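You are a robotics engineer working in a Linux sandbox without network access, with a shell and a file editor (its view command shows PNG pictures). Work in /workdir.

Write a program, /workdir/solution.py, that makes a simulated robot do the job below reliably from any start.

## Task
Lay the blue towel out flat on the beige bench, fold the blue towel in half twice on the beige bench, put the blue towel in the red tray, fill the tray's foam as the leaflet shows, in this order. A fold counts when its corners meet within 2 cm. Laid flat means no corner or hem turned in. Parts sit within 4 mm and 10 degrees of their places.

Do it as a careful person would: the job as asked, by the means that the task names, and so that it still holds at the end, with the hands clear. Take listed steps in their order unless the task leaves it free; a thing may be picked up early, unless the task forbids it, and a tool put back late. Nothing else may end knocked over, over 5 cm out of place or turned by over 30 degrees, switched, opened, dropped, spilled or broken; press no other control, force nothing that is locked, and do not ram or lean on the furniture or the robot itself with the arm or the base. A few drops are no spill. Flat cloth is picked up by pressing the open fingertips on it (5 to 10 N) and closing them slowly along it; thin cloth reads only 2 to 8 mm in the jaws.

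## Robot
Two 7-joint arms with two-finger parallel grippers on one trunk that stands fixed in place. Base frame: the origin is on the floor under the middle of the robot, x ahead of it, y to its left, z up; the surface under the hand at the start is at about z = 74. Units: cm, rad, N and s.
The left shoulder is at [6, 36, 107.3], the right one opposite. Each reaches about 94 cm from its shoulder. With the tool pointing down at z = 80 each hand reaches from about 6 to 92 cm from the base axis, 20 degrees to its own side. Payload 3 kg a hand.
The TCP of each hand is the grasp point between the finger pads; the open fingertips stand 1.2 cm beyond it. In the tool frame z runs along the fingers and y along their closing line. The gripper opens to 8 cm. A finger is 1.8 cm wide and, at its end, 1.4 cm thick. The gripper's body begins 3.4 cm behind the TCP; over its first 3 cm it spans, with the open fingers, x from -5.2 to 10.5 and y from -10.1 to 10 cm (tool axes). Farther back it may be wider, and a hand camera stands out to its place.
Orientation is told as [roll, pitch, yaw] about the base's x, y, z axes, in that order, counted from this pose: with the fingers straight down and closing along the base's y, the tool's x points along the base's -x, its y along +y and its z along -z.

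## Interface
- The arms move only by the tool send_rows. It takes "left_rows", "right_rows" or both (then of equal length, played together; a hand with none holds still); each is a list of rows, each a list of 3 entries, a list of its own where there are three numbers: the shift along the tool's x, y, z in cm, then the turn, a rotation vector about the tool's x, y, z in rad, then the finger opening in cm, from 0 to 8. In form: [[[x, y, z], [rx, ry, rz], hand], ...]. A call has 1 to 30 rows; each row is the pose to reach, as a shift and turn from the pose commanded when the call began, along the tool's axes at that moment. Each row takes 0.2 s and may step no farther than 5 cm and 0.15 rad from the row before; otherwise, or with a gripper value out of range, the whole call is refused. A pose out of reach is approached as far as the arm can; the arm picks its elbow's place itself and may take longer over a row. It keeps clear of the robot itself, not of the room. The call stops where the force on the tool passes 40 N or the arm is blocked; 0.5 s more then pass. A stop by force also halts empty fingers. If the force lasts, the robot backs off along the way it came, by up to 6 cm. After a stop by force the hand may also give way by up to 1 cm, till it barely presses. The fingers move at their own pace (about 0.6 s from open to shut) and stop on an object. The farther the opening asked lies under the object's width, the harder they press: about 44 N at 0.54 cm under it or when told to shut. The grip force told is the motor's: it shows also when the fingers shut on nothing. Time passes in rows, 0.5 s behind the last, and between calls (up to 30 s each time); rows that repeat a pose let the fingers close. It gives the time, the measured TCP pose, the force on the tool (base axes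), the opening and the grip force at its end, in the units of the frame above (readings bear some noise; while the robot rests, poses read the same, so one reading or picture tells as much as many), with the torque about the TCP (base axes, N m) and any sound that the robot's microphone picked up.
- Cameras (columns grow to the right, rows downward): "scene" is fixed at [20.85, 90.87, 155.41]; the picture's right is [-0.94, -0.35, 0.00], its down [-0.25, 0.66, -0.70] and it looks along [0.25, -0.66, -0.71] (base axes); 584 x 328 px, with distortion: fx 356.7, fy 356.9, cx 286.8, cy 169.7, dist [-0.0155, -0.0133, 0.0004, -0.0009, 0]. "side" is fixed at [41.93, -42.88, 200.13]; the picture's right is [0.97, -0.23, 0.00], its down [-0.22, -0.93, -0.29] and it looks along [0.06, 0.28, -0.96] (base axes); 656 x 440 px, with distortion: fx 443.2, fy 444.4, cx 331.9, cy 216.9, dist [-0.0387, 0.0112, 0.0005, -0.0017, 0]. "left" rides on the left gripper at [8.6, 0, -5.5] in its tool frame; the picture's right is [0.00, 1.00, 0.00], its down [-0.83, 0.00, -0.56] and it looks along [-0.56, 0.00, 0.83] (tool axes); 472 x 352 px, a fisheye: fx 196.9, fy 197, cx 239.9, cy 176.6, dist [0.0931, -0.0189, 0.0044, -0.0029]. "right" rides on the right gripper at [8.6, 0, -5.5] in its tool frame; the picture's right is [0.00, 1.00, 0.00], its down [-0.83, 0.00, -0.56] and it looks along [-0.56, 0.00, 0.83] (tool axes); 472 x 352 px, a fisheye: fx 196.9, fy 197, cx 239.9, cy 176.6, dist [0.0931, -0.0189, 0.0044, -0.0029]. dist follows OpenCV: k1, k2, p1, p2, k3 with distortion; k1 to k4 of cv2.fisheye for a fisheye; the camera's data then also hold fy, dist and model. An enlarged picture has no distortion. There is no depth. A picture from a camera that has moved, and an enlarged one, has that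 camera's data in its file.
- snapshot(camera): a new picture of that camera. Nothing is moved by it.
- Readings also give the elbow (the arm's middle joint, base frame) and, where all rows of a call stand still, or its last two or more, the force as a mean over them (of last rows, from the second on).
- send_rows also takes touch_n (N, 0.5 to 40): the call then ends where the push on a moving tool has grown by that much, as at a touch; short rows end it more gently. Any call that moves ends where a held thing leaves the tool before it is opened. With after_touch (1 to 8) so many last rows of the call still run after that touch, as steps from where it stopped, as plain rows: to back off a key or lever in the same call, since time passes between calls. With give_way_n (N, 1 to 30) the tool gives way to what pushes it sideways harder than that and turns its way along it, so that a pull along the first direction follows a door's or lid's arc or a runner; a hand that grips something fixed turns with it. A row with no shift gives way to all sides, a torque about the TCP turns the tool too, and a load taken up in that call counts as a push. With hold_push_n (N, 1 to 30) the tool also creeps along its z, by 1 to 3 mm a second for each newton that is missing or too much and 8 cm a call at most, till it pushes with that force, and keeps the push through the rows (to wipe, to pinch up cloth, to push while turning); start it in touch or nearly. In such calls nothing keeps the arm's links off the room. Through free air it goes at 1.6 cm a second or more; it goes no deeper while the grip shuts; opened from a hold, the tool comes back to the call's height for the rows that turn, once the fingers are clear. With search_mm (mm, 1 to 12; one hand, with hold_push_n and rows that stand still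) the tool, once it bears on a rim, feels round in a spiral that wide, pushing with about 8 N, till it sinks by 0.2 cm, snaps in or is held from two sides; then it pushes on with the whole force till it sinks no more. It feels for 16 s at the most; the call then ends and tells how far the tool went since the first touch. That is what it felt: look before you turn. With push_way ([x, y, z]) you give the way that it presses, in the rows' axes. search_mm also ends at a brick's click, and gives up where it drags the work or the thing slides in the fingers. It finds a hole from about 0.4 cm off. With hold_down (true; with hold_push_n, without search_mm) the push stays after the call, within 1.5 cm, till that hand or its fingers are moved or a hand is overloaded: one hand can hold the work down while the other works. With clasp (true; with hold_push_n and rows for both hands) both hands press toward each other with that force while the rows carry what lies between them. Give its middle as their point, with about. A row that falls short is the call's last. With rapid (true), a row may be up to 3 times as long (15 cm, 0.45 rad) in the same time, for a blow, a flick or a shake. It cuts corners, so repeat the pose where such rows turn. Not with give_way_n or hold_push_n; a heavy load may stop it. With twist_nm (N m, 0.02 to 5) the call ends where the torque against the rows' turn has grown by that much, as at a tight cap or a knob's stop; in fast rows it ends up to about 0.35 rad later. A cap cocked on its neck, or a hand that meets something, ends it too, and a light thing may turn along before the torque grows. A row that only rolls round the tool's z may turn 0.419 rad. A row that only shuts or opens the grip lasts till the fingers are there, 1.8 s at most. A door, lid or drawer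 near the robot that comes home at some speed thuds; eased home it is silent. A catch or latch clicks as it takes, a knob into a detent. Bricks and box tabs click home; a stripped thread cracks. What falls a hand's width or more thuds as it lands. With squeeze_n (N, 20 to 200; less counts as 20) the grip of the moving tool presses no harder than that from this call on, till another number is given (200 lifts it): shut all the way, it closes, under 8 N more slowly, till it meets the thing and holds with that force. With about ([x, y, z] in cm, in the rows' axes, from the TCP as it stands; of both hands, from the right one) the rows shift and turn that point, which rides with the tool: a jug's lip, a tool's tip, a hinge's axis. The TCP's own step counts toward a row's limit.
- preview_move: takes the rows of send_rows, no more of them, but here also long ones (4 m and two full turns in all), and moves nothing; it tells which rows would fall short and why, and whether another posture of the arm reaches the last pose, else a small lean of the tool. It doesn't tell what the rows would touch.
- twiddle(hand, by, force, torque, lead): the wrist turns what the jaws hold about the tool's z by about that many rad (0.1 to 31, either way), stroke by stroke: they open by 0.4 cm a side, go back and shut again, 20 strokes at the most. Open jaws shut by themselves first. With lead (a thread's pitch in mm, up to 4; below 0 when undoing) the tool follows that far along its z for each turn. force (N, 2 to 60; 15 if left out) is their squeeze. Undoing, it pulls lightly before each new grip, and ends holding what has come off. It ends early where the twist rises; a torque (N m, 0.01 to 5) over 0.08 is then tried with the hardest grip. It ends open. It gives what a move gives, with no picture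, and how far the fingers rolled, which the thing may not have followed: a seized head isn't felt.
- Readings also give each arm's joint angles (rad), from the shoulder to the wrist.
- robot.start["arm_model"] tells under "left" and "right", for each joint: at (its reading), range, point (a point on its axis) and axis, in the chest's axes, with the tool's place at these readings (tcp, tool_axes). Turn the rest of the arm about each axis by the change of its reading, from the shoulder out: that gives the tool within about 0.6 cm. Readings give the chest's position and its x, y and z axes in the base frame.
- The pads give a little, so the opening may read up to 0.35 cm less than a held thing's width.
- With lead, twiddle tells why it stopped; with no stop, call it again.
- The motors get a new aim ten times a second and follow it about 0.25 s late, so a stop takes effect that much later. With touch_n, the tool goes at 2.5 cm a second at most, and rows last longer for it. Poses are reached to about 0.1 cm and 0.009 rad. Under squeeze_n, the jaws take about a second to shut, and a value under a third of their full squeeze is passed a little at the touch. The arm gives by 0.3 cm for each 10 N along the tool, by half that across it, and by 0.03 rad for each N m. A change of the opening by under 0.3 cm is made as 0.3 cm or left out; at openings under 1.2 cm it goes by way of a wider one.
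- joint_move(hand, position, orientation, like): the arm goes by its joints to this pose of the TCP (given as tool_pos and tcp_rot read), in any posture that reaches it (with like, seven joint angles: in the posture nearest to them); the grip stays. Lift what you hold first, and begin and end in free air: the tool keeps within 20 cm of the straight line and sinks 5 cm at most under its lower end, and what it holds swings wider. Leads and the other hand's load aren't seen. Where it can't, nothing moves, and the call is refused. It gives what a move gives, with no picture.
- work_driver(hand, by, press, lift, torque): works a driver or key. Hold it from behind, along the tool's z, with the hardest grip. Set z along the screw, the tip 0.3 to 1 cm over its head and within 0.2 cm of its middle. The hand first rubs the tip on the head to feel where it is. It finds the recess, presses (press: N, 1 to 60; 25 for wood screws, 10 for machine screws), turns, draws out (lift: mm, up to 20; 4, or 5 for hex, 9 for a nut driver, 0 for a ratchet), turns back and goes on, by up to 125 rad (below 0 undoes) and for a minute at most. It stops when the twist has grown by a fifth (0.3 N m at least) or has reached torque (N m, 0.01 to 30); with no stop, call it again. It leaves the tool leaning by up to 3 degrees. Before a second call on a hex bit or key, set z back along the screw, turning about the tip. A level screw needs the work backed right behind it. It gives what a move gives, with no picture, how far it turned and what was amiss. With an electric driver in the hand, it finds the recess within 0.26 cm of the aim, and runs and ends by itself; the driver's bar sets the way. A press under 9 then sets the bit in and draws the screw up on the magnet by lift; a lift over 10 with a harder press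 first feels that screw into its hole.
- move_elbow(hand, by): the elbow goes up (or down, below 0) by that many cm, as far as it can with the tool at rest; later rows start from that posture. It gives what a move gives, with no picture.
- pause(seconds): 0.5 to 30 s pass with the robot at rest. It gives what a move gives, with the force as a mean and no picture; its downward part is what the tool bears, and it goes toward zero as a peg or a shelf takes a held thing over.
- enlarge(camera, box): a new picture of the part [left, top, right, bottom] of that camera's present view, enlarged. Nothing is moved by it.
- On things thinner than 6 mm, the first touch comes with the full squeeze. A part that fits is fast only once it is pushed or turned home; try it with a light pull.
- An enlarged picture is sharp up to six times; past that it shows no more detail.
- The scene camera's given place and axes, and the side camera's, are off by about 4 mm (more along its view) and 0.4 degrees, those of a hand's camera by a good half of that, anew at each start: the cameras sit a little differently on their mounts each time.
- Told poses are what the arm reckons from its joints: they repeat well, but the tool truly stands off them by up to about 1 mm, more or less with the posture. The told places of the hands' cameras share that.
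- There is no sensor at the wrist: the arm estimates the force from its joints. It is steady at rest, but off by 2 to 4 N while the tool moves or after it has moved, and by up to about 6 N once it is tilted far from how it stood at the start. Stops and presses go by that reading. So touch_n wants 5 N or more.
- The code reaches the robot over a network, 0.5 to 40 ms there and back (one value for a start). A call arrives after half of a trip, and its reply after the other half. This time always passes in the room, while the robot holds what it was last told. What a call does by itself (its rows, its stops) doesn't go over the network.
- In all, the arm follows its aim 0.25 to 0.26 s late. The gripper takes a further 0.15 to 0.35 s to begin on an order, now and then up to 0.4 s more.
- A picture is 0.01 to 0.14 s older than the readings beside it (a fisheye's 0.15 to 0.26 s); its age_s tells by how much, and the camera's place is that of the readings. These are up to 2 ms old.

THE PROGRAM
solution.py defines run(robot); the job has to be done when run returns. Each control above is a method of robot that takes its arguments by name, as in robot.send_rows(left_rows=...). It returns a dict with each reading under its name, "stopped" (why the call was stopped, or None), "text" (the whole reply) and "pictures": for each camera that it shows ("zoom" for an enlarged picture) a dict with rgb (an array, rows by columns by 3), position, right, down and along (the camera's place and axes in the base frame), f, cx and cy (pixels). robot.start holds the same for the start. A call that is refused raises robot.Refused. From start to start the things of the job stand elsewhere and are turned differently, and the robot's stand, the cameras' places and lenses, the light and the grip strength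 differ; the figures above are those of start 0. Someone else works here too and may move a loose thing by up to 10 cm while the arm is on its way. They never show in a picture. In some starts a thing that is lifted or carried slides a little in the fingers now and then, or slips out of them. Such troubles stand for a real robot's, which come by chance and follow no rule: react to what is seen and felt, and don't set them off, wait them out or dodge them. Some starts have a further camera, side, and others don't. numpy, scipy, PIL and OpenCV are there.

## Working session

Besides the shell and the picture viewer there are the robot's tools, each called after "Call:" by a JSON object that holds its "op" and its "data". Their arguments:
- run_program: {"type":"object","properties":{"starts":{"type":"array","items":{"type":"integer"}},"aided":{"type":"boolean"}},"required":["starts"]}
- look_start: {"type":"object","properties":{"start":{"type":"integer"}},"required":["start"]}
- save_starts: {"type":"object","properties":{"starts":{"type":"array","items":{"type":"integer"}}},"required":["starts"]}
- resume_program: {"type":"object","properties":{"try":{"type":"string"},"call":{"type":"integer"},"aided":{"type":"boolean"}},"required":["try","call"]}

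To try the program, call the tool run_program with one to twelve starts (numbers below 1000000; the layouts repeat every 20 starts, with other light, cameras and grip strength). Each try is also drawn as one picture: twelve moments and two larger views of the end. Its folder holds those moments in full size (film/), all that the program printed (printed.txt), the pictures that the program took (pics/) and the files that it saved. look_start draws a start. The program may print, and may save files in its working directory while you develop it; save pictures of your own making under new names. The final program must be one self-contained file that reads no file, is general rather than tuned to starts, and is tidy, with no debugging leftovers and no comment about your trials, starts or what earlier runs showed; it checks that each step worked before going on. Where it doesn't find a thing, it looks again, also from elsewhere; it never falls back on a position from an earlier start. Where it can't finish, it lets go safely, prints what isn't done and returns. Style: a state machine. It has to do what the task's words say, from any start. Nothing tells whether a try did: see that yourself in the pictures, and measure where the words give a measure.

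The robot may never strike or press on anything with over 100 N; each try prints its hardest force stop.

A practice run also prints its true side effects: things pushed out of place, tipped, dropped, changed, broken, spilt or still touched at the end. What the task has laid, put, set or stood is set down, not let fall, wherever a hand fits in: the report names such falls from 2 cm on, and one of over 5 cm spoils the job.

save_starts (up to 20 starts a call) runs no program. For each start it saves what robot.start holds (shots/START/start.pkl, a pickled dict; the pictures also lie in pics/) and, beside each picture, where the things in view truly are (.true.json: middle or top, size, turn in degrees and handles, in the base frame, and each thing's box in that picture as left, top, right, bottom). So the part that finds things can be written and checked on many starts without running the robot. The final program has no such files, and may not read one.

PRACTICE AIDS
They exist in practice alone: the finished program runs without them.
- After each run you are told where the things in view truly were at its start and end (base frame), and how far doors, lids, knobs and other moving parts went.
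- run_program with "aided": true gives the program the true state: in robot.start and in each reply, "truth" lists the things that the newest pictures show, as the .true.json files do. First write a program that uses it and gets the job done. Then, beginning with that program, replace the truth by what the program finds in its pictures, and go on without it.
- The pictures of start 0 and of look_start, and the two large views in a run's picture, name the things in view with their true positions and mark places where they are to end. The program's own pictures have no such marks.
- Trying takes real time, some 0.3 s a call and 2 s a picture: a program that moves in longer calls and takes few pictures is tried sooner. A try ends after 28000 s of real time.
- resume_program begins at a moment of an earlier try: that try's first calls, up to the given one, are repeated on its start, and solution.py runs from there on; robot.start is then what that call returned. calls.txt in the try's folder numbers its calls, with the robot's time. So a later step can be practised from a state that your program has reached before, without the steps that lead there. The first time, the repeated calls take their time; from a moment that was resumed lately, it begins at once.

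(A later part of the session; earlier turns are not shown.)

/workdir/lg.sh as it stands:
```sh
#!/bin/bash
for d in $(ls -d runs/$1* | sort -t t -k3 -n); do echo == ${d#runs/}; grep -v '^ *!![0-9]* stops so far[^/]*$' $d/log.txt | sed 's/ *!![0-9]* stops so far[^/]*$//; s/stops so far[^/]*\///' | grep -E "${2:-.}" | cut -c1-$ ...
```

```bash
cd /workdir; sed -n 1,250p src/4_towel.py
```

```text
# ---------------------------------------------------------------- the towel's outline

def evened(rim):
    """A rim smoothed, anticlockwise, in steps of 0.2 cm."""
    if cv2.contourArea(rim.astype(np.float32), True) < 0:
        rim = rim[::-1]
    rim = gaussian_filter1d(rim, 1.5, axis=0, mode="wrap")
    rim = np.vstack([rim, rim[:1]])
    run = np.r_[0, np.cumsum(norm(np.diff(rim, axis=0)))]
    return np.stack([np.interp(np.arange(0, run[-1], 0.2), run, rim[:, k]) for k in (0, 1)], 1)


def area(rim):
    return cv2.contourArea(rim.astype(np.float32))


def bends(rim, span):
    a, b = rim - np.roll(rim, span, 0), np.roll(rim, -span, 0) - rim
    return np.arctan2(a[:, 0] * b[:, 1] - a[:, 1] * b[:, 0], (a * b).sum(1))


def tips(rim):
    sharp = bends(rim, 5)
    return [i for i in range(len(rim)) if sharp[i] > 0.5 and sharp[i] == sharp.take(range(i - 6, i + 7), mode="wrap").max()]


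def hems(rim):
    """Stretches of the rim that may be a whole hem, best first: (score, first index, last index)."""
    sharp, wide = bends(rim, 5), bends(rim, 12)
    found = []
    for i, j in product(tips(rim), repeat=2):
        count = (j - i) % len(rim)
        if 110 < count < 190:
            between = sharp.take(range(i + 8, i + count - 7), mode="wrap")
            rough = (np.maximum(-between - 0.2, 0) + np.maximum(between - 0.6, 0)).sum()
            score = sum(min(wide[k], 1.5) + 0.5 * min(sharp[k], 1.3) for k in (i, j))
            found.append((score - 0.2 * abs(count * 0.2 - 32) - 0.2 * rough, i, j))
    return sorted(found, reverse=True)


def chord(rim, point, direction):
    """Where a line through a point leaves the rim, backward and forward, as distances along it."""
    along = (rim[np.abs((rim - point) @ perp(direction)) < 0.4] - point) @ direction
    need(len(along) > 1 and np.ptp(along) > 2, "the towel is not where its outline suggests")
    middle = (along.min() + along.max()) / 2
    return along[along < middle].mean(), along[along > middle].mean()


def right_corner(rim, u):
    """Where a rim's far side, along u, meets its right side."""
    ahead, aside = rim @ u, rim @ perp(u)
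    x, y = ahead[np.argmax(ahead - aside)], aside[np.argmax(ahead - aside)]
    far, right = (ahead > x - 2) & (np.abs(aside - y - 2.5) < 1.2), (aside < y + 2) & (np.abs(ahead - x + 2.5) < 1.2)
    return u * (np.median(ahead[far]) if far.any() else x) + perp(u) * (np.median(aside[right]) if right.any() else y)


class Rectangle:
    """The rectangle along the sides of a rim; u points roughly ahead and v to the left."""

    def __init__(self, rim):
        self.rim = rim
        self.centre, _, angle = cv2.minAreaRect(rim.astype(np.float32))
        self.u = towards(wrap(np.radians(angle), np.pi / 2))
        for _ in range(2):
            sides = []
            for d in (self.u, perp(self.u), -self.u, -perp(self.u)):
                out, along = (rim - self.centre) @ d, (rim - self.centre) @ perp(d)
                side = (out > 0.3 * out.max()) & (np.abs(along) < 0.33 * np.ptp(along))
                sides.append(np.polyfit(along[side], out[side], 1) if side.sum() > 5 else (0, out.max()))
            slope, out = np.transpose(sides)
            self.centre = self.centre + self.u * (out[0] - out[2]) / 2 + perp(self.u) * (out[1] - out[3]) / 2
            self.u = towards(heading(self.u) - np.median(slope))
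        self.v, self.size = perp(self.u), out[:2] + out[2:]

    def corner_gap(self):
        """How far the rim is from the rectangle's corners, at most."""
        corners = self.centre + grid([-0.5, 0.5], [-0.5, 0.5]).reshape(-1, 2) * self.size @ np.array([self.u, self.v])
        return norm(self.rim[:, None] - corners).min(0).max()


def grooves(view, rim, margin):
    """The area of the dark lines that hems and pleats draw inside a rim, farther in than a margin."""
    inside = cv2.fillPoly(np.zeros(view.seen.shape, np.uint8), [((rim - view.origin) / view.res).astype(np.int32)], 1)
    deep = cv2.distanceTransform(inside, cv2.DIST_L2, 5) * view.res > margin
    shade = np.log(cv2.GaussianBlur(view.rgb[..., 1:].sum(-1) + 20, (0, 0), 1.0))
    groove = cv2.morphologyEx(shade, cv2.MORPH_BLACKHAT, cv2.getStructuringElement(cv2.MORPH_ELLIPSE, (7, 7)))
    return (deep & (groove > 0.05)).sum() * view.res ** 2


# least and most of the short and of the long side, widest gap at a corner, most groove
NEAT = (((32.0, 35.0), (32.0, 35.0), 1.1, np.inf), ((15.5, 17.5), (32.0, 34.8), 1.3, 1.0), ((15.5, 17.6), (15.5, 17.9), 1.4, 1.0))


def is_neat(view, rim, folds):
    """Whether the towel lies flat, or folded so many times with its corners together."""
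    box, (*sides, gap, groove) = Rectangle(rim), NEAT[folds]
    return (all(low < size < high for size, (low, high) in zip(sorted(box.size), sides)) and area(rim) > 0.96 * box.size.prod()
            and box.corner_gap() < gap and grooves(view, rim, 1.8) < groove)


# ---------------------------------------------------------------- handling the towel

ELBOW_OUT = (-0.7, 1.1, 1.4, 2.1, -1.1, 1.4, -0.3)
ELBOW_AHEAD = (-0.3, 0.9, 1.1, 2.6, -2.1, 1.0, 1.3)
ELBOW_UP = (0.0, 0.1, 0.0, 2.1, 0.0, 0.9, 0.0)
ABREAST = {"left": -np.pi / 2, "right": np.pi / 2}
PRESS_Z = BENCH_Z + 1.1
SPLAY = 0.25
V = dict(jut=1.5, nb=3.0, lb=2.3, inset=0.8, sb=3.0, sj=1.6, dz=0.3, ds=1.5) #DEV
TILT = 0.33
INSET = {"left": 1.4, "right": 0.8}
TILTS = {"left": 0, "right": TILT}
OVER = -3
TRAIL = ((0, 91.2), (1, 88.2), (5, 85.7), (13.7, 78.5), (17.2, 76.6))


def pair(centre, z, span, splay=0.0, back=0.0, turn=0.0):
    """Waypoints for both hands abreast, leaning apart and back toward the robot; turn swings the pair round."""
    out = {h: towards(turn + SIGN[h] * np.pi / 2) for h in HANDS}
    return {h: way(centre + out[h] * span / 2, z, ABREAST[h] + turn, leaning(out[h], splay) + leaning(-AHEAD, back)) for h in HANDS}


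def pinning(hand, pin, turn, tilt, gap):
    """The waypoint, one of a pair abreast, at which the far finger's tip rests on a point; tilt lowers the near finger."""
    u = towards(turn)
    yaw, lean = ABREAST[hand] + turn, leaning(SIGN[hand] * perp(u), SPLAY) + leaning(-u, tilt)
    place = pin - frame(yaw, lean) @ vec(0.9, SIGN[hand] * gap / 2, 1.2)
    return way(place, place[2], yaw, lean, gap)


class Towel:
    """The two-handed work on the towel."""

    def __init__(self, rig, bench):
        self.rig, self.bench = rig, bench
        self.centre = self.lane = self.scene = self.hint = None

    def ready(self, like):
        """Puts the arms, well above the bench, in a posture."""
        rig, waiting = self.rig, set(HANDS)
        for hand in HANDS * 2:
            if hand in waiting:
                place = (self.bench.edge + 17, self.bench.home[1] + 25 + SIGN[hand] * 22)
                with suppress(rig.robot.Refused):
                    rig.attempt(**{hand: way(z=max(92, rig.aim[hand][2]), grip=8)})
                    rig.posture(hand, way(place, 104, ABREAST[hand] * (like is ELBOW_OUT), (0, 0)), like)
                    waiting.remove(hand)
        need(not waiting, "an arm cannot get into its posture")

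    def stand_back(self):
        """Takes both hands up off the towel, and the left one aside."""
        rig, paths = self.rig, {}
        for hand, pose in rig.aim.items():
            y = SIGN[hand] * max(SIGN[hand] * pose[1], SIGN[hand] * self.centre[1] + 14)
            up = way((np.clip(pose[0], 44, self.bench.edge + 20), y), max(94, pose[2]), pose[3], (0, 0), pose[6])
            paths[hand] = [way(z=max(pose[2], min(pose[2] + 4, 83))), in_reach(hand, up, 27)]
        paths["left"].append(way((max(46, self.bench.edge + 10), self.lane + 38), 108, -0.9, (0, 0), 8))
        rig.move(**paths)

    def view(self, half=21, height=116):
        """The towel's rim as seen from above."""
        rig, bench = self.rig, self.bench
        self.stand_back()
        for _ in range(3):
            rig.move(hold=1, right=rig.overhead("right", (min(self.centre[0] - 2, bench.edge + 22), self.centre[1]), height))
            view = rig.look("right", self.centre, half, BENCH_Z + 0.2)
            rims = view.patches(is_towel(*view.tint(bench.paper["right"])), 30)
            if rims:
                middle = (rims[0].min(0) + rims[0].max(0)) / 2
                whole = np.abs(rims[0] - self.centre).max() < half + 0.5
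                self.centre = middle
                if whole:
                    self.scene = view
                    return evened(rims[0])
            half, height = half + 6, min(height + 8, 126)
        raise Setback("the towel is not in sight")

    def reachable(self, *pairs):
        return {h: [in_reach(h, filled(p[h], self.rig.aim[h]), 27) for p in pairs] for h in HANDS}

    def sweep(self, *pairs, **arguments):
        """Moves both hands, with the towel, through pairs of waypoints."""
        self.rig.move(**self.reachable(*pairs), **arguments)

    # ----- taking hold

    def stances(self, hand, xy, yaw, opening):
        """Ways to set open fingertips on a point, square to a yaw and clear of the things around: (cost, waypoint)."""
        obstacles, found = self.bench.obstacles(), []
        for quarter, lean in product((-1, 0, 1, 2), (0, -0.25, 0.25, 0.5)):
            turn = ABREAST[hand] + wrap(yaw + quarter * np.pi / 2 - ABREAST[hand])
            pose = way(xy, PRESS_Z + 0.7 * abs(lean), turn, leaning(towards(turn), lean), opening)
            on_bench = xy[0] - self.bench.edge > max(2, 0.8 + abs(np.sin(turn)) * (opening / 2 + 0.7))
            if on_bench and room(pose, obstacles) > 0.5 and 25 < norm(stretch_of(hand, pose)) < 71.3:
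                found.append((abs(turn - ABREAST[hand]) + 2 * abs(lean) + lean + 0.8 * abs(quarter), pose))
        return found

    def approach(self, grasps):
        """Paths that bring the hands from well above to just over their grasps, the right one ahead of the left."""
        paths = {}
        for hand, grasp in grasps.items():
            start, top = self.rig.aim[hand], 103 if hand == "left" and grasp[0] > self.bench.leaflet[0] - 12 else 90
            high, low = (in_reach(hand, filled(way(z=min(z, start[2])), grasp), 27) for z in (top, 84))
            paths[hand] = [high if hand == "right" else 0.7 * start + 0.3 * high, high, low, filled(way(z=grasp[2] + 2), grasp)]
        return paths

    def press(self, grasps):
        """Brings the fingertips down on the towel."""
        rig = self.rig
        rig.move(**{h: filled(way(z=g[2] + 0.9), g) for h, g in grasps.items()})
        rig.rub(step=0.25, hold=1, **grasps)
        print('  press', [(round(rig.pos[h][2] - g[2], 2), round(rig.force[h][2])) for h, g in grasps.items()], end='') #DEV

    def pinch(self, grasps):
        """Gathers a ridge of cloth between the fingers and lifts it a little."""
        self.press(grasps)
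        closing = {h: [filled(way(grip=gap), g) for gap in (*np.linspace(g[6], 1.4, 5)[1:], 0, 0, 0)] for h, g in grasps.items()}
        self.rig.rub(options={"squeeze_n": 200}, **closing)
        self.lift(list(grasps), vec(0, 0))

    def lift(self, hands, shift):
        rig = self.rig
        if max(rig.width[h] for h in hands) > 0.5:
            rig.fingers(**{h: 0 for h in hands})
        rig.rub(step=1.0, **{h: way(rig.aim[h][:2] + shift, BENCH_Z + 4.5, grip=0) for h in hands})
        print(' lifted', [rig.width[h] for h in hands]) #DEV
        need(min(rig.width[h] for h in hands) > 0.12, "a hand missed the towel")

    def tauten(self, poses, spans):
        """Draws the hands apart, through the waypoints that poses gives for each span, till the towel pulls; gives the span before."""
        rig, pulls = self.rig, []
        for span in spans:
            self.sweep(poses(span), hold=1)
            pulls.append((rig.force["right"] - rig.force["left"]) @ unit(rig.pos["left"] - rig.pos["right"]))
            if pulls[-1] - pulls[0] > 5:
                break
        print('  span %.1f' % span, np.round(pulls).astype(int)) #DEV
        return spans[len(pulls) - 2]

    # ----- laying it flat

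    def hem_grasps(self, rim, candidates):
        """Grasps at the ends of the first hem that both hands can get at, and the turns that bring it across; or None."""
        for _, *ends in candidates:
            options, turns = [], {}
            for hand, (k, sense) in zip(HANDS, sorted(zip(ends, (1, -1)), key=lambda end: -rim[end[0], 1])):
                along = unit(rim[(k + sense * 22) % len(rim)] - rim[(k + sense * 3) % len(rim)])
                turns[hand] = wrap(heading(along) - ABREAST[hand])
                options.append(self.stances(hand, rim[k] + 1.8 * along + 1.5 * sense * perp(along), ABREAST[hand] + turns[hand], 4.0))
            for left, right in sorted(product(*options), key=lambda both: both[0][0] + both[1][0])[:12]:
```

```bash
cd /workdir; sed -n 250,500p src/4_towel.py
```

```text
            for left, right in sorted(product(*options), key=lambda both: both[0][0] + both[1][0])[:12]:
                grasps = {"left": left[1], "right": right[1]}
                apart = min(room(left[1], shell(right[1])), room(right[1], shell(left[1])))
                if apart > 1.5 and self.rig.feasible(**self.approach(grasps)):
                    print('  hem %.1f' % _, [np.round(g[:6] - [self.bench.edge, self.lane, 74, 0, 0, 0], 1) for g in grasps.values()]) #DEV
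                    return grasps, turns

    def spread(self, grasps, turns):
        """Lifts the towel by the ends of a hem and lays it toward the robot, till that hem hangs over the bench's edge."""
        self.rig.move(**self.approach(grasps))
        self.pinch(grasps)
        yaws = {h: np.clip(g[3] - turns[h], *sorted((0, ABREAST[h]))) for h, g in grasps.items()}

        def held(x, z, span, back=0.0):
            return {h: filled(way(yaw=yaws[h]), p) for h, p in pair(vec(self.bench.edge + x, self.lane), z, span, back=back).items()}

        self.sweep({h: way(z=86) for h in HANDS}, held(22, 109, 19))
        span = self.tauten(lambda s: held(22, 109, s), (20, 22.5, 24.5, 26, 27, 28, 29, 30))
        self.sweep(held(36, 107, span, 0.45), hold=3)
        self.sweep(held(35, 103, span, 0.45), held(28, 99, span, 0.2), held(8, 81, span), held(OVER, 78.5, span), step=2.5, hold=1)
        self.rig.fingers(left=[2, 4, 5, 5], right=[2, 4, 5, 5])
        self.centre = vec(self.bench.edge + 14, self.lane)

    def draw_out(self, rim):
        """Draws the towel away from the robot under two fingertips on its far hem, which pulls it straight."""
        box, obstacles, grasps, goals = Rectangle(rim), self.bench.obstacles(), {}, {}
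        for hand in HANDS:
            for aside in SIGN[hand] * np.arange(min(box.size[1] / 2 - 2, 14.5), 3, -1):
                goal = in_reach(hand, way((self.bench.edge + TOWEL_SIDE + 1.2, self.lane + aside), PRESS_Z, 0, (0, 0), 0.5))
                goal[2] += 0.1 + 0.7 * norm(goal[4:6])
                point = box.centre + box.v * aside
                grasps[hand], goals[hand] = filled(way(point + box.u * (chord(rim, point, box.u)[1] - 1.6)), goal), goal
                if min(room(goal, obstacles), room(grasps[hand], obstacles)) > 1:
                    break
        self.rig.move(**self.approach(grasps))
        self.press(grasps)
        self.rig.rub(step=0.8, hold=1, **goals)
        print(' drawn', [self.rig.force[h] for h in HANDS], aside) #DEV
        self.centre = vec(self.bench.edge + 19, self.lane)

    def shake_out(self, rim):
        """Hangs the towel by the sharpest corner that a hand can get at and trails it out on the bench."""
        rig, sharp, edge = self.rig, bends(rim, 10), self.bench.edge
        options = []
        for k, hand in product(tips(rim), HANDS):
            inward = unit(rim[(k + 10) % len(rim)] + rim[k - 10] - 2 * rim[k])
            point = rim[k] + 2.6 * inward
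            options += [(0.3 * cost - sharp[k] + 0.04 * norm(point - self.hint), hand, grasp)
                        for cost, grasp in self.stances(hand, point, heading(inward), 3.6)]
        for _, hand, grasp in sorted(options, key=lambda option: option[0])[:12]:
            if rig.feasible(**self.approach({hand: grasp})):
                break
        else:
            raise Setback("no corner of the towel can be got at")
        print('  tip', hand, np.round(grasp[:6] - [edge, self.lane, 74, 0, 0, 0], 1)) #DEV
        if hand == "left":
            self.bench.withdraw("right")
        rig.move(**{hand: [*self.approach({hand: grasp})[hand][:-1], way(z=grasp[2] + 3)]})
        rig.attempt(step=0.25, options={"touch_n": 6}, **{hand: grasp})
        grasp[2] = max(grasp[2], rig.pos[hand][2] - 0.3)
        self.pinch({hand: grasp})
        far, near = (vec(edge + x, self.lane + y) for x, y in ((min(30, 72 - edge), 15), (8, -15)))
        path = ((rig.aim[hand], 96), (far, 122), (far, 118), (0.9 * far + 0.1 * near, 110), (near, 78))
        rig.move(step=3, **{hand: [in_reach(hand, way(xy, z, ABREAST[hand], (0, 0), 0), 27) for xy, z in path]})
        rig.fingers(**{hand: [2, 4, 5, 5]})
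        self.centre = (far + near) / 2

    def put_down(self):
        """Lays whatever the hands hold of the towel on the bench."""
        rig = self.rig
        hands = [h for h in HANDS if rig.aim[h][6] == 0]
        if any(rig.width[h] > 0.12 and rig.pos[h][2] > 81 for h in hands):
            middle = np.mean([rig.aim[h][:3] for h in hands], 0)
            ahead = min(8 + 0.6 * (middle[2] - 78), 24)
            shifts = (vec(self.bench.edge + x, self.lane, z) - middle for x, z in ((ahead, middle[2]), (8, 78.5)))
            poses = [{h: filled(way(rig.aim[h][:2] + shift[:2], rig.aim[h][2] + shift[2]), rig.aim[h]) for h in hands} for shift in shifts]
            rig.attempt(step=3, **{h: [in_reach(h, p[h], 27) for p in poses] for h in hands})
            self.centre = vec(self.bench.edge + 16, self.lane)

    # ----- folding

    def strip_place(self):
        """The middle and heading for the doubled towel, so that one corner juts over the bench's edge and the hands have room at both ends."""
        bench = self.bench
        side, obstacles, options = bench.berth()[1] + 11.5, bench.obstacles(), []
        for y, turn in product(side + np.arange(10, 30), np.arange(-0.55, -0.2, 0.05)):
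            u, v = towards(turn), perp(towards(turn))
            end = vec(bench.edge - V['jut'] + turn, y) + v * TOWEL_SIDE / 4
            grips = {h: pinning(h, vec(*(end + u * 2.5 + SIGN[h] * v * 7.6), BENCH_Z), turn, TILTS[h], 2) for h in HANDS}
            margins = (*((norm(stretch_of(h, grips[h])) - 24) / 2 for h in HANDS), y + TOWEL_SIDE * u[1] - side - 1,
                       room(pair(end + u * 31, 77, 13.4, SPLAY, turn=turn)["left"], obstacles))
            options.append((min(*margins, 2) - abs(turn + 0.35) - 0.01 * y, end + u * TOWEL_SIDE / 2, turn, margins))
        print('  place', np.round(max(options, key=lambda option: option[0])[3], 1)) #DEV
        return max(options, key=lambda option: option[0])[1:3]

    def fold_once(self, rim):
        """Lifts the flat towel by the ends of its midline, swings it round and lays it down doubled, moving to the left."""
        bench, box = self.bench, Rectangle(rim)
        bench.edge = find_edge(self.scene, bench.paper["right"], bench.edge + 1.5, 3, self.lane + np.arange(-18, 18))
        right, left = chord(rim, box.centre, box.v)
        middle, span, turn = box.centre + box.v * (left + right) / 2, left - right - 2.8, heading(box.u)
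        goal, slant = self.strip_place()
        grasps = {h: filled(p, way(grip=4.4)) for h, p in pair(middle, PRESS_Z, span, turn=turn).items()}
        self.rig.move(**self.approach(grasps))
        self.pinch(grasps)
        self.sweep(pair(middle, 86, span - 1, turn=turn), pair(middle, 93, span - 1.2), step=2.5)
        span = self.tauten(lambda s: pair(middle, 93, s), span + vec(-0.8, -0.2, 0.4, 1.0))
        forward = perp(towards(slant))
        start = goal - forward * 11
        for turn in slant + np.pi / 2 * vec(1, -1) * (1 if goal[1] < -2 else -1):
            swing = [pair(middle + (start - middle) * k, 93, span - 0.3, turn=turn * k) for k in np.linspace(0, 1, 7)[1:]]
            laying = [pair(start + forward * run, z, span, turn=turn) for run, z in TRAIL]
            if self.rig.feasible(**self.reachable(*swing[1::2], *laying[::2], pair(goal + forward * 9, 77, span, turn=turn))):
                break
            print('not', turn, self.rig.preview[:300]) #DEV
        self.sweep(*swing, turn=0.1, hold=3)
        self.sweep(*laying, step=2)
        self.lay_down(forward, 0.0)
        self.centre = goal

    def lay_down(self, forward, thickness, opening=4.0):
        """Lowers the held cloth and opens the leading fingers; the hands move and open by turns, as grippers lag."""
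        rig = self.rig
        rig.rub(step=0.3, **{h: way(z=PRESS_Z + 0.55 + thickness + 0.7 * norm(rig.aim[h][4:6])) for h in HANDS})
        if V.get('pics') and thickness: rig.robot.enlarge(camera='right', box=[110, 100, 370, 270]); rig.robot.tw('down') #DEV
        paths = {h: [] for h in HANDS}
        for hand, gap in product(HANDS, np.linspace(1.3, opening, 4)):
            paths[hand] += [way(grip=gap), in_reach(hand, filled(way(rig.aim[hand][:2] + forward * gap / 2, grip=gap), rig.aim[hand]), 0)]
        rig.rub(hold=1, **paths)
        if V.get('pics') and thickness: rig.robot.enlarge(camera='right', box=[110, 100, 370, 270]); rig.robot.tw('open') #DEV

    def scoop(self, rim, bites, tilts, thickness):
        """Takes every layer of the near end at both corners: one finger of each hand pins it and the other pushes it against that."""
        rig, box = self.rig, Rectangle(rim)
        turn, end = heading(box.u), box.centre - box.u * (box.size[0] / 2 - 3)
        sides = dict(zip(HANDS[::-1], chord(rim, end, box.v)))
        pins = {}
        for hand, aside in sides.items():
            hem = chord(rim, end + box.v * (aside - SIGN[hand] * 2.3), box.u)[0]
            pins[hand] = vec(*(end + box.u * (hem + bites[hand]) + box.v * (aside - SIGN[hand] * INSET[hand])), BENCH_Z + thickness)

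        def pose(hand, gap, up=-0.25):
            return pinning(hand, pins[hand] + vec(0, 0, up), turn, tilts[hand] or 1.05 * thickness / (gap + 1.4), gap)

        gaps = {h: np.linspace(1.3 + bites[h], 1.3, 7) for h in HANDS}
        hover = {h: pose(h, gaps[h][0], 3) for h in HANDS}
        high = {h: filled(way(hover[h][:2] + box.u * 4 + SIGN[h] * box.v * 2, 88), hover[h]) for h in HANDS}
        for hand in HANDS[::-1]:
            if tilts[hand]:
                rig.posture(hand, high[hand], ELBOW_AHEAD)
        rig.move(**{h: [high[h], hover[h]] for h in HANDS})
        self.press({h: pose(h, gaps[h][0]) for h in HANDS})
        if V.get('pics'): rig.robot.enlarge(camera='right', box=[110, 100, 370, 270]); rig.robot.tw('pinned') #DEV
        rig.rub(options={"squeeze_n": 200}, **{h: [filled(way(grip=grip), pose(h, gap)) for wider, gap in zip(gaps[h], gaps[h][1:])
                                                   for grip in (wider, gap)] for h in HANDS})
        if V.get('pics'): rig.robot.enlarge(camera='right', box=[110, 100, 370, 270]); rig.robot.tw('narrow') #DEV
        rig.rub(**{h: [filled(way(grip=grip), pose(h, 0.4, up)) for grip, up in ((1.3, -0.1), (0, -0.1), (0, 0.1), (0, 0.2))] for h in HANDS})
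        rig.fingers(left=0, right=0)
        if V.get('pics'): rig.robot.enlarge(camera='right', box=[110, 100, 370, 270]); rig.robot.tw('shut') #DEV
        self.lift(HANDS, box.u * 2.8)
        if V.get('pics'): rig.robot.enlarge(camera='right', box=[110, 100, 370, 270]); rig.robot.tw('lifted') #DEV
        return sides["left"] - sides["right"] - sum(INSET.values()) - 1.4

    def far_corner(self, box, expected):
        """Where the right hand, on its way there, sees the doubled towel's far right corner."""
        view = self.rig.look("right", expected + box.v * 2, 7, BENCH_Z + 0.25, 0.07)
        around = box_distance((view.xy - expected) @ np.array([box.u, box.v]).T - (0, 2), (5, 5)) < 0
        rims = view.patches(is_towel(*view.tint(self.bench.paper["right"])) & around, 12)
        corner = right_corner(rims[0], box.u) if rims else expected
        print('  corner', corner - expected) #DEV
        return corner if norm(corner - expected) < 3 else expected

    def fold_twice(self, rim):
        """Carries the jutting end of the doubled towel over onto its far end."""
        box, bites = Rectangle(rim), {"left": V['lb'], "right": V['nb']}
        turn, corner = heading(box.u), right_corner(rim, box.u)
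        print('  jut %.2f' % (self.bench.edge - rim[:, 0].min()), 'edge %.2f' % (self.bench.edge - self.rig.robot.edge)) #DEV
        span = self.scoop(rim, bites, TILTS, 0.26)

        def arc(*points):
            end = corner + box.v * (span / 2 + INSET["right"] + 0.7) - box.u * 0.5
            return ({h: pair(end - box.u * (short + bites[h]), z, span, SPLAY, turn=turn)[h] for h in HANDS} for short, z in points)

        self.sweep(*arc((20, 84.2), (14.2, 88.2), (10, 87.1), (6, 84)), step=1.5, hold=2)
        corner = self.far_corner(box, corner)
        if V.get('pics'): self.rig.robot.tw('arc'); print('   seen', corner - self.rig.robot.o[:2]) #DEV
        self.sweep(*arc((1.5, 79.2), (0, 77.4)), step=1.5)
        self.lay_down(box.u, 0.45)
        self.centre = box.centre + box.u * 8.3

    # ----- stowing

    def ledge(self, wish):
        """The y, near to a wish, at which both hands have room to take the folded towel at the bench's edge."""
        obstacles, options = self.bench.obstacles(), []
        for y in self.bench.tray[1] + np.arange(24, 46):
            grips = {h: pinning(h, vec(self.bench.edge + 1.3, y + SIGN[h] * 7.6, BENCH_Z), 0, TILT, 4.3) for h in HANDS}
            margins = [margin for h in HANDS for margin in ((norm(stretch_of(h, grips[h])) - 24) / 2, room(grips[h], obstacles))]
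            options.append((min(*margins, 2) - 0.03 * abs(y - wish), y, margins))
        print('  ledge', max(options)[1] - wish, np.round(max(options)[2], 1)) #DEV
        return max(options)[1]

    def turn_out(self, rim):
        """Slides the folded towel round under all four fingertips till the side with its four hems juts over the bench's edge."""
        rig, box = self.rig, Rectangle(rim)
        goal = vec(self.bench.edge + box.size[1] / 2 - 2.1, self.ledge(box.centre[1] + 5))
        for twist, gap in ((0, 8), (-0.3, 8), (-0.6, 6), (0.3, 8), (-0.9, 6)):
            places = [pair(box.centre + (goal - box.centre) * k, PRESS_Z + 0.5 + 0.7 * SPLAY, 11.5, SPLAY, turn=twist + heading(box.v) * (1 - k))
                      for k in np.linspace(0, 1, 11)]
            paths = {h: [filled(way(grip=gap), place[h]) for place in places] for h in HANDS}
            grasps = {h: paths[h][0] for h in HANDS}
            approach = self.approach(grasps)
            if max(norm(stretch_of(h, grasps[h])) for h in HANDS) < 71 and rig.feasible(**{h: approach[h] + paths[h][::2] for h in HANDS}):
                break
            print('  not', twist, [round(norm(stretch_of(h, grasps[h])), 1) for h in HANDS], getattr(rig, 'preview', '')[:200]) #DEV
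        else:
            raise Setback("the folded towel is out of reach")
        rig.move(**approach)
        self.press(grasps)
        rig.rub(step=0.8, hold=1, **{h: paths[h][1:] for h in HANDS})
        print(' slid', twist, [rig.force[h] for h in HANDS]) #DEV
        self.centre = goal

    def stow(self, rim):
        """Takes the folded towel by the corners of its jutting side and trails it into the tray's compartment."""
        box, tray = Rectangle(rim), self.bench.tray
        span = self.scoop(rim, dict.fromkeys(HANDS, V['sb']), dict.fromkeys(HANDS, V.get("st", 0)), 0.5)
        goal, u = posed(COMPARTMENT, tray)[:2], towards(tray[3])

        def held(ahead, z, span):
            return pair(goal + u * ahead, z, span, SPLAY, turn=tray[3])

        self.sweep(*(pair(box.centre + box.u * ahead, z, span, SPLAY, turn=heading(box.u)) for ahead, z in ((1, 86), (5, 92), (5, 97))), step=2.5)
        self.sweep(held(5, 97, span - 0.5), step=3.5)
        span = self.tauten(lambda s: held(5, 97, s), span + vec(-0.5, 0.1, 0.7, 1.3))
        self.sweep(held(8.5, 93, span), step=2, hold=3)
        if V.get('pics'): self.rig.robot.enlarge(camera='right', box=[110, 40, 370, 270]); self.rig.robot.tw('hung') #DEV
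        self.sweep(*(held(ahead, z, span) for ahead, z in ((8.5, 91), (7.8, 88.8), (4.6, 85.2), (-3.2, 79.2), (-6.3, 77.8))), step=1.2)
        self.lay_down(-u, 0.9, 3.0)
        self.centre = goal
```

```bash
cd /workdir; cat src/5_job.py
```

```text
# ---------------------------------------------------------------- the job

STEPS = ("lay the towel flat", "fold it twice", "put it in the tray", "fill the foam", "put the tray back")

# state: (how often it may be entered, where to go on after a setback in it)
STATES = {
    "survey": (3, "survey"),
    "clear": (8, "clear"),
    "make_room": (12, "make_room"),
    "assess": (40, "make_room"),
    "spread": (12, "make_room"),
    "draw_out": (14, "make_room"),
    "shake_out": (10, "make_room"),
    "fold_once": (7, "make_room"),
    "fold_twice": (7, "make_room"),
    "turn_out": (6, "make_room"),
    "stow": (6, "make_room"),
    "dock": (10, "dock"),
    "fill": (20, "dock"),
    "tidy": (3, "tidy"),
}


class Job:
    """The state machine: each state does its step, checks it and names the next state."""

    def __init__(self, robot):
        self.robot, self.rig = robot, Rig(robot)
        self.bench = Bench(self.rig)
        self.towel = Towel(self.rig, self.bench)
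        self.visits, self.misses, self.done, self.rim = Counter(), Counter(), set(), None
        self.tried = []

    def run(self, state="survey"):
        while state:
            limit, fallback = STATES[state]
            self.visits[state] += 1
            if self.visits[state] > limit:
                print(f"Giving up on '{state}'.")
                state = None if state in ("survey", "tidy") else "tidy"
                continue
            try:
                print('>>', state, self.mark()) #DEV
                state = getattr(self, state)()
            except (Setback, self.robot.Refused) as trouble:
                print(f"Setback in '{state}': {trouble}")
                self.let_go()
                state = fallback
        undone = [step for step in STEPS if step not in self.done]
        print("Not done: " + "; ".join(undone) if undone else "The job is done.")

    def let_go(self):
        """Puts down whatever is held and takes the open hands up."""
        rig, bench = self.rig, self.bench
        with suppress(Setback, self.robot.Refused):
            if bench.carried and rig.width[bench.carried[0]] > 1:
                bench.set_down(*bench.carried)
            elif not bench.carried and self.towel.lane is not None:
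                self.towel.put_down()
        bench.carried = None
        for hand in HANDS:
            with suppress(self.robot.Refused):
                rig.fingers(**{hand: [min(8, max(rig.aim[hand][6], rig.width[hand] + 1.5, 3))] * 3})
                rig.attempt(**{hand: in_reach(hand, filled(way(z=max(88, rig.aim[hand][2])), rig.aim[hand]))})

    # ----- making ready

    def survey(self):
        self.bench.survey()
        self.towel.lane = self.bench.home[1] + 23.7
        self.towel.centre = self.towel.hint = vec(self.bench.edge + 22, self.towel.lane + 7)
        return "clear"

    def in_the_way(self, part, pose):
        return pose[1] - part.width() / 2 < self.bench.home[1] + 53

    def clear(self):
        """Stands the parts that are in the towel's way farther off."""
        bench = self.bench
        if self.visits["clear"] > 1:
            self.towel.ready(ELBOW_UP)
        bench.find_loose(bench.loose())
        while True:
            blocking = [part for part, pose in bench.parts.items() if self.in_the_way(part, pose)]
            if not blocking:
                bench.withdraw("left")
                return "make_room"
            part = max(blocking, key=lambda p: p.height - 3 * self.misses[p])
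            self.misses[part] += 1
            bench.shift("left", part, bench.free_spot("left", part, (bench.edge + 4, bench.leaflet[0] - 7), (bench.home[1] + 57, bench.end - 4)))
            self.misses[part] = 0

    def make_room(self):
        """Has the tray a little to the right, and the arms ready for the towel."""
        bench, aside = self.bench, self.bench.home - vec(0, 7, 0, 0)
        if norm(bench.tray[:2] - aside[:2]) > 1.5:
            if self.visits["make_room"] > 1:
                self.towel.ready(ELBOW_UP)
            bench.slide_tray(aside)
        bench.heap = bench.heap[:0]
        self.towel.ready(ELBOW_OUT)
        return "assess"

    # ----- the towel

    def look(self, folds):
        """Looks at the towel; tells whether it lies neatly with so many folds."""
        self.rim = self.towel.view(*((13, 105) if folds == 2 else (21, 116)))
        self.info(folds) #DEV
        return is_neat(self.towel.scene, self.rim, folds)

    def assess(self):
        """Chooses what brings the towel nearer to lying flat."""
        self.done -= set(STEPS[:3])
        flat, box = self.look(0), Rectangle(self.rim)
        near = box.centre[0] - box.size[0] / 2 - self.bench.edge
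        if flat and abs(box.centre[1] - self.towel.lane) < 4 and near < 6:
            self.done.add(STEPS[0])
            self.tried = []
            return "fold_once"
        if box.size[1] > 25 and area(self.rim) > 450 and near < 1 and self.tried[-2:] != ["draw_out"] * 2:
            state = "draw_out"
        elif area(self.rim) < 320 and self.visits["fold_twice"] and "shake_out" not in self.tried[-1:]:
            state = "shake_out"
        else:
            state = "shake_out" if self.tried[-2:] == ["spread"] * 2 else "spread"
        self.tried.append(state)
        return state

    def spread(self):
        """Takes the likeliest hem; of a towel that keeps a corner turned in, one that ends at that corner."""
        candidates = hems(self.rim)[:4]
        if area(self.rim) > 0.95 * TOWEL_SIDE ** 2:
            self.misses["flat"] += 1
            candidates = candidates if self.misses["flat"] % 2 else candidates[::-1]
        choice = self.towel.hem_grasps(self.rim, candidates)
        if not choice:
            self.tried.append("shake_out")
            return "shake_out"
        self.towel.spread(*choice)
        return "assess"

    def draw_out(self):
        self.towel.draw_out(self.rim)
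        return "assess"

    def shake_out(self):
        self.towel.shake_out(self.rim)
        return "assess"

    def fold_once(self):
        self.towel.fold_once(self.rim)
        need(self.look(1), "the first fold is not neat")
        return "fold_twice"

    def fold_twice(self):
        self.towel.fold_twice(self.rim)
        need(self.look(2), "the second fold is not neat")
        self.done.add(STEPS[1])
        return "turn_out"

    def turn_out(self):
        bench = self.bench
        if norm(bench.berth()[:2] - bench.tray[:2]) > 1.5:
            bench.slide_tray(bench.berth())
            need(self.look(2), "the folded towel was disturbed")
        self.towel.turn_out(self.rim)
        need(self.look(2) or V.get('lax'), "the folded towel has fanned out")
        return "stow"

    def stow(self):
        bench = self.bench
        self.towel.stow(self.rim)
        self.look(2)
        inside = box_distance((self.rim - posed(COMPARTMENT, bench.tray)[:2]) @ posed(np.eye(3), bench.tray * [0, 0, 0, 1])[:2, :2].T, (11.1, 10.7))
        need(inside.max() < 5, "the towel is not in the tray")
        if inside.max() < 0.5 and grooves(self.towel.scene, self.rim, 2.2) < 6:
            self.done.add(STEPS[2])
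        return "dock"

    # ----- the foam

    def dock(self):
        """Brings the foam within the left hand's reach, and finds it and the parts that are still to go in."""
        bench = self.bench
        self.towel.ready(ELBOW_UP)
        bench.withdraw("left")
        bench.slide_tray(bench.dock())
        bench.find_loose(bench.loose())
        bench.gauge_foam("left")
        return "fill"

    def fill(self):
        bench = self.bench
        part = bench.loose()[0]
        bench.insert("left", part)
        bench.seating_error("left", part)
        if bench.loose():
            return "fill"
        self.done.add(STEPS[3])
        return "tidy"

    def tidy(self):
        """Slides the tray back to where it stood and takes the hands away."""
        bench = self.bench
        if STEPS[3] not in self.done:
            self.towel.ready(ELBOW_UP)
        bench.withdraw("left")
        bench.slide_tray(bench.home)
        self.done.add(STEPS[4])


def run(robot):
    Job(robot).run()
```

```bash
cd /workdir; ls runs | sed 's/_start.*//' | uniq -c | tail -22 | tr '\n' ' '; echo; grep -h -i -E "left the tool|slid|thud" runs/0[4-6]*/calls.log | sed 's/^[0-9]* //' | cut -c1-330 | grep -v "squeeze_n=200" | head -40
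```

```text
      1 047       1 048       4 049       1 050       8 051       1 052       1 053       1 054       1 055       1 056       4 057       4 058       4 059       6 060       6 061       1 062       1 063       1 064       1 065       6 066       1 067       1 068 
send_rows  t86.9 |l2 [57.4,4.33,108.99] [-0.0,0.0,-1.57] w0.09 F[0.7,0.0,1.9] q[-0.6,0.8,1.6,1.8,-0.8,1.4,-0.5] |r2 [57.39,-25.76,109.01] [0.0,0.0,-0.0] w0.23 F[0.1,1.4,-1.6] q[-1.2,1.1,1.9,2.0,-1.0,1.6,0.9] !! stopped in row 2 (left hand): the held thing left the tool; the commanded pose is now the measured one
send_rows  t23.2 |l22 [37.34,38.57,83.07] [0.0,0.68,1.25] w1.37 F[1.0,-3.1,2.0] q[-0.1,0.1,-0.2,2.7,0.7,0.9,0.3] !! stopped in row 5 (left hand): the held thing left the tool; the commanded pose is now the measured one
send_rows  t54.4 |l17 [60.97,25.55,79.6] [0.0,0.0,-2.0] w0.19 F[1.6,-0.3,0.8] q[-0.2,0.5,0.4,2.2,-0.4,0.5,-1.5] !! stopped in row 6 (left hand): the held thing left the tool; the commanded pose is now the measured one
send_rows  t153.3 |l4 [41.3,-5.83,77.94] [-0.0,-0.27,-1.55] w0.36 F[-0.2,-0.9,-0.1] q[-0.2,0.9,0.9,2.2,-1.3,0.4,0.1] |r4 [41.52,-19.16,77.45] [-0.04,-0.25,1.59] w0.0 F[-0.9,-0.4,-0.4] q[-1.2,1.2,1.2,2.6,-1.7,0.8,-0.3] !! stopped in row 3 (right hand): the held thing left the tool; the commanded pose is now the measured one
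send_rows  t24.7 |l13 [46.92,14.43,79.28] [0.0,0.0,-0.25] w0.0 F[-1.3,-1.2,-0.8] q[0.3,0.4,0.2,2.5,-0.2,0.3,0.4] !! stopped in row 8 (left hand): the held thing left the tool; the commanded pose is now the measured one
send_rows  t393.5 |l22 [67.97,35.79,82.78] [0.0,-0.0,-0.32] w0.0 F[0.0,1.6,0.9] q[-0.0,0.6,0.0,2.0,-0.0,0.6,-0.3] !! stopped in row 5 (left hand): the held thing left the tool; the commanded pose is now the measured one
send_rows  t294.6 |l4 [55.64,6.81,78.45] [0.0,0.0,-1.94] w0.25 F[0.3,0.7,0.1] q[-0.6,1.2,1.2,2.0,-1.4,1.1,-0.6] |r4 [48.97,-22.08,78.42] [-0.0,-0.0,1.37] w0.0 F[-1.4,-3.1,-0.2] q[-0.7,0.6,0.9,2.4,-1.0,0.5,-0.3] !! stopped in row 4 (right hand): the held thing left the tool; the commanded pose is now the measured one
send_rows  t880.0 |r3 [76.84,-33.66,78.47] [-0.01,-0.0,0.0] w0.0 F[-0.2,-3.0,-0.2] q[-0.6,1.2,0.9,1.4,-1.0,1.0,0.5] !! stopped in row 3 (right hand): the held thing left the tool; the commanded pose is now the measured one
send_rows  t407.9 |l4 [47.81,10.67,78.05] [0.15,-0.25,-1.98] w0.07 F[-0.6,-0.3,0.2] q[-0.7,0.9,1.0,2.4,-1.4,0.4,-0.6] |r4 [42.79,-2.71,78.01] [-0.34,-0.24,1.22] w0.28 F[-1.1,0.2,-1.0] q[-0.4,0.8,1.0,2.4,-1.9,0.7,0.9] !! stopped in row 4 (left hand): the held thing left the tool; the commanded pose is now the measured one
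send_rows  t446.6 |l4 [45.92,10.79,77.78] [0.01,0.0,-0.28] w0.0 F[1.3,1.0,-1.4] q[-0.5,0.7,0.9,2.4,-1.1,0.6,1.0] |r4 [73.62,-1.05,77.67] [0.0,0.01,2.72] w0.25 F[0.0,-0.4,-0.2] q[-0.1,1.4,1.1,1.1,-1.2,1.2,-1.8] !! stopped in row 4 (left hand): the held thing left the tool; the commanded pose is now the measured one
send_rows  t21.8 |l7 [44.82,32.72,79.08] [-0.0,0.3,0.0] w0.0 F[0.9,0.6,0.5] q[0.0,0.3,0.1,2.5,0.0,0.6,0.1] !! stopped in row 7 (left hand): the held thing left the tool; the commanded pose is now the measured one
```

```bash
cd /workdir; ./lg.sh 066 '>>|Setback|Giving|END|Not done|job is' 110 | awk '{printf "%s | ", $0} /^==|END/ {print ""}' | sed 's/>> //g; s/ @[0-9]* t/ /g' | cut -c1-1500; ls runs/066_start183 | head -30
```

```text
== 066_start183 | 
survey 0 | clear 8 | make_room 61 | assess 86 | spread 91 | shake_out 91 | assess 116 | spread 120 | assess 152 | spread 158 | assess 194 | draw_out 200 | assess 210 | fold_once 214 | fold_twice 258 | turn_out 309 | stow 357 | Setback in 'stow': a move was cut short | make_room 370 | assess 404 | spread 410 | assess 443 | Setback in 'assess': the towel is not in sight | make_room 455 | assess 461 | Setback in 'assess': the towel is not in sight | make_room 472 | assess 478 | Setback in 'assess': the towel is not in sight | make_room 492 | assess 497 | Setback in 'assess': the towel is not in sight | make_room 510 | assess 517 | Setback in 'assess': the towel is not in sight | make_room 530 | assess 536 | Setback in 'assess': the towel is not in sight | make_room 548 | assess 555 | Setback in 'assess': the towel is not in sight | make_room 567 | assess 574 | Setback in 'assess': the towel is not in sight | make_room 587 | assess 593 | Setback in 'assess': the towel is not in sight | make_room 604 | assess 610 |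 Setback in 'assess': the towel is not in sight | make_room 622 | assess 628 | Setback in 'assess': the towel is not in sight | Giving up on 'make_room'. | Giving up on 'tidy'. | Not done: lay the towel flat; fold it twice; put it in the tray; fill the foam; put the tray back | END tray [ 0.2 -7.1] 0.0 oil 97.78/-0.50/0 gre 75.65/-0.50/0 bit 71.89/-0.50/-90 thr 67.20/-0.50/0 air 91.25/- | 
== 066_start191 | 
survey 0 | clear 9 | make_room 32 | assess 57 | spread 62 | assess 98 | draw_out 104 | assess 115 | fold_once 120 | fold_twice 160 | Setback in 'fold_twice': it found no way there; nothing moved | make_room 163 | assess 170 | spread 175 | assess 210 | spread 216 | Setback in 'spread': a hand missed the towel | make_room 235 | assess 240 | draw_out 246 | assess 256 | draw_out 260 | assess 276 | spread 281 | assess 320 | draw_out 326 | assess 337 | fold_once 342 | fold_twice 382 | Setback in 'fold_twice': it found no way there; nothing moved | make_room 387 | assess 394 | Giving up on 'spread'. | Giving up on 'tidy'. | Not done: lay the towel flat; fold it twice; put it in the tray; fill the foam; put the tray back | END tray [ 0.3 -6.9] 0.0 oil 75.32/-0.50/0 gre 69.35/-0.50/0 bit 83.09/-0.50/29 thr 66.14/-0.50/0 air 74.60/-0 | 
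== 066_start192 | 
survey 0 | clear 8 | make_room 46 | assess 72 | spread 77 | assess 115 | draw_out 120 | assess 130 | fold_once 136 | fold_twice 181 | Setback in 'fold_twice': a hand missed the towel | make_room 212 | assess 219 | spread 224 | assess 261 | draw_out 267 | assess 281 | spread 286 | assess 324 | draw_out 330 | assess 340 | fold_once 345 | fold_twice 386 | Setback in 'fold_twice': a hand missed the towel | make_room 414 | assess 422 | spread 427 | Setback in 'spread': a hand missed the towel | make_room 453 | assess 461 | Giving up on 'spread'. | Giving up on 'tidy'. | Not done: lay the towel flat; fold it twice; put it in the tray; fill the foam; put the tray back | END tray [ 0.1 -6.2] 0.0 oil 71.50/-0.50/0 gre 73.63/-0.50/0 bit 62.57/-0.50/-69 thr 73.61/-0.50/0 air 71.91/- | 
== 066_start195 | 
survey 0 | clear 7 | make_room 34 | assess 61 | spread 66 | assess 98 | draw_out 105 | assess 115 | fold_once 120 | fold_twice 166 | turn_out 203 | stow 230 | Setback in 'stow': a move was cut short | make_room 244 | assess 251 | spread 256 | assess 298 | Setback in 'assess': the towel is not in sight | make_room 312 | assess 318 | Setback in 'assess': the towel is not in sight | make_room 329 | assess 334 | Setback in 'assess': the towel is not in sight | make_room 346 | assess 352 | Setback in 'assess': the towel is not in sight | make_room 363 | assess 368 | Setback in 'assess': the towel is not in sight | make_room 380 | assess 385 | Setback in 'assess': the towel is not in sight | make_room 396 | assess 403 | Setback in 'assess': the towel is not in sight | make_room 416 | assess 422 | Setback in 'assess': the towel is not in sight | make_room 433 | assess 438 | Setback in 'assess': the towel is not in sight | make_room 449 | assess 455 | Setback in 'assess':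 the towel is not in sight | make_room 466 | assess 472 | Setback in 'assess': the towel is not in sight | Giving up on 'make_room'. | Giving up on 'tidy'. | Not done: lay the towel flat; fold it twice; put it in the tray; fill the foam; put the tray back | END tray [ 0.1 -7. ] 0.0 oil 87.24/-0.50/0 gre 80.40/-0.50/0 bit 85.52/-0.50/-90 thr 65.93/-0.50/0 air 79.73/- | 
== 066_start197 | 
survey 0 | clear 7 | Setback in 'clear': a move was cut short | clear 26 | Setback in 'clear': not found standing: threadlock bottle | clear 52 | Setback in 'clear': not found standing: threadlock bottle | clear 77 | Setback in 'clear': not found standing: threadlock bottle | clear 102 | Setback in 'clear': not found standing: threadlock bottle | clear 129 | Setback in 'clear': not found standing: threadlock bottle | clear 155 | Setback in 'clear': not found standing: threadlock bottle | clear 182 | Setback in 'clear': not found standing: threadlock bottle | Giving up on 'clear'. | Giving up on 'tidy'. | Not done: lay the towel flat; fold it twice; put it in the tray; fill the foam; put the tray back | END tray [0. 0.] 0.0 oil 72.31/-0.50/0 gre 62.33/-0.50/0 bit 73.51/-0.50/-90 thr 61.57/-2.90/0 air 46.24/-0.50 | 
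== 066_start198 | 
survey 0 | clear 7 | make_room 67 | assess 93 | spread 98 | assess 128 | Setback in 'assess': the towel is not in sight | make_room 142 | assess 148 | Setback in 'assess': the towel is not in sight | make_room 159 | assess 165 | Setback in 'assess': the towel is not in sight | make_room 177 | assess 183 | Setback in 'assess': the towel is not in sight | make_room 194 | assess 199 | Setback in 'assess': the towel is not in sight | make_room 210 | assess 216 | Setback in 'assess': the towel is not in sight | make_room 227 | assess 233 | Setback in 'assess': the towel is not in sight | make_room 245 | assess 250 | Setback in 'assess': the towel is not in sight | make_room 261 | assess 267 | Setback in 'assess': the towel is not in sight | make_room 278 | assess 283 | Setback in 'assess': the towel is not in sight | make_room 295 | assess 300 | Setback in 'assess': the towel is not in sight | make_room 313 | assess 319 | Setback in 'assess': the towel is not in sight | Giving up on 'make_room'. | Giving up on 'tidy'. | Not done: lay the towel flat; fold it twice; put it in the tray; fill the foam; put the tray back | END tray [ 0.2 -7.3] 0.0 oil 96.41/-0.50/0 gre 59.93/-0.50/0 bit 76.09/-0.50/-65 thr 66.01/-0.50/0 air 91.49/- | 
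calls.log
calls.txt
film
film.png
log.txt
look0_112.pkl
look0_119.pkl
look0_218.pkl
look0_53.pkl
look0_69.pkl
look0_91.pkl
look1_138.pkl
look2_162.pkl
look2_176.pkl
look2_188.pkl
pics
printed.txt
solution.py
state0.pkl
state109.pkl
state112.pkl
state116.pkl
state119.pkl
state138.pkl
state162.pkl
state188.pkl
state196.pkl
state215.pkl
state218.pkl
state232.pkl
```

```bash
cd /workdir; for f in runs/*/calls.log; do n=$(grep -c "squeeze_n=40" $f); s=$(grep "left the tool" $f | grep -v "squeeze_n=200" | grep -v "|r" | sed 's/ q\[.*//' | cut -c1-100| tr '\n' ';'); [ $n -gt 0 ] && echo "${f:5:-10} grips=$n $s"; done | awk '{printf "%s\n",$0}' | awk 'NF>2{print} NF==2{printf "%s ", $0 > "/dev/stderr"}' 2> tmp/noslip.txt; cat tmp/noslip.txt | sed 's/grips=//g; s/_start/:/g'; echo; cat runs/066_start197/printed.txt | tail -30
```

```text
038_start125 grips=1 25 send_rows  t27.3 |l12 [49.17,50.53,87.61] [-0.0,0.0,0.26] w2.08 F[-1.6,-2.2,0.5];
041_start158 grips=5 20 send_rows  t23.2 |l22 [37.34,38.57,83.07] [0.0,0.68,1.25] w1.37 F[1.0,-3.1,2.0];
051_start164 grips=6 42 send_rows  t54.4 |l17 [60.97,25.55,79.6] [0.0,0.0,-2.0] w0.19 F[1.6,-0.3,0.8];
059_start171 grips=4 20 send_rows  t24.7 |l13 [46.92,14.43,79.28] [0.0,0.0,-0.25] w0.0 F[-1.3,-1.2,-0.8];
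061_start164 grips=13 219 send_rows  t393.5 |l22 [67.97,35.79,82.78] [0.0,-0.0,-0.32] w0.0 F[0.0,1.6,0.9];
066_start197 grips=1 20 send_rows  t21.8 |l7 [44.82,32.72,79.08] [-0.0,0.3,0.0] w0.0 F[0.9,0.6,0.5];
038:121 13  038:124 12  038:131 7  038:138 2  038:139 8  039:141 1  039:144 1  039:151 1  039:159 1  040:141 5  040:143 1  040:144 4  040:151 2  040:158 4  040:159 3  041:140 2  041:144 4  041:151 2  041:153 1  041:159 3  049:144 4  049:151 2  049:153 1  049:158 4  051:171 3  051:172 4  051:173 2  051:178 4  051:179 3  051:193 2  057:164 4  057:171 2  057:173 1  057:178 4  058:164 5  058:171 2  058:173 1  058:178 4  059:164 5  059:173 2  059:178 4  060:164 3  060:165 4  060:171 2  060:173 1  060:178 4  061:165 13  061:171 11  061:173 10  061:178 6  061:179 6  063:164 1  065:164 1  066:183 5  066:191 2  066:192 3  066:195 2  066:198 4  067:164 1  068:164 1  
```

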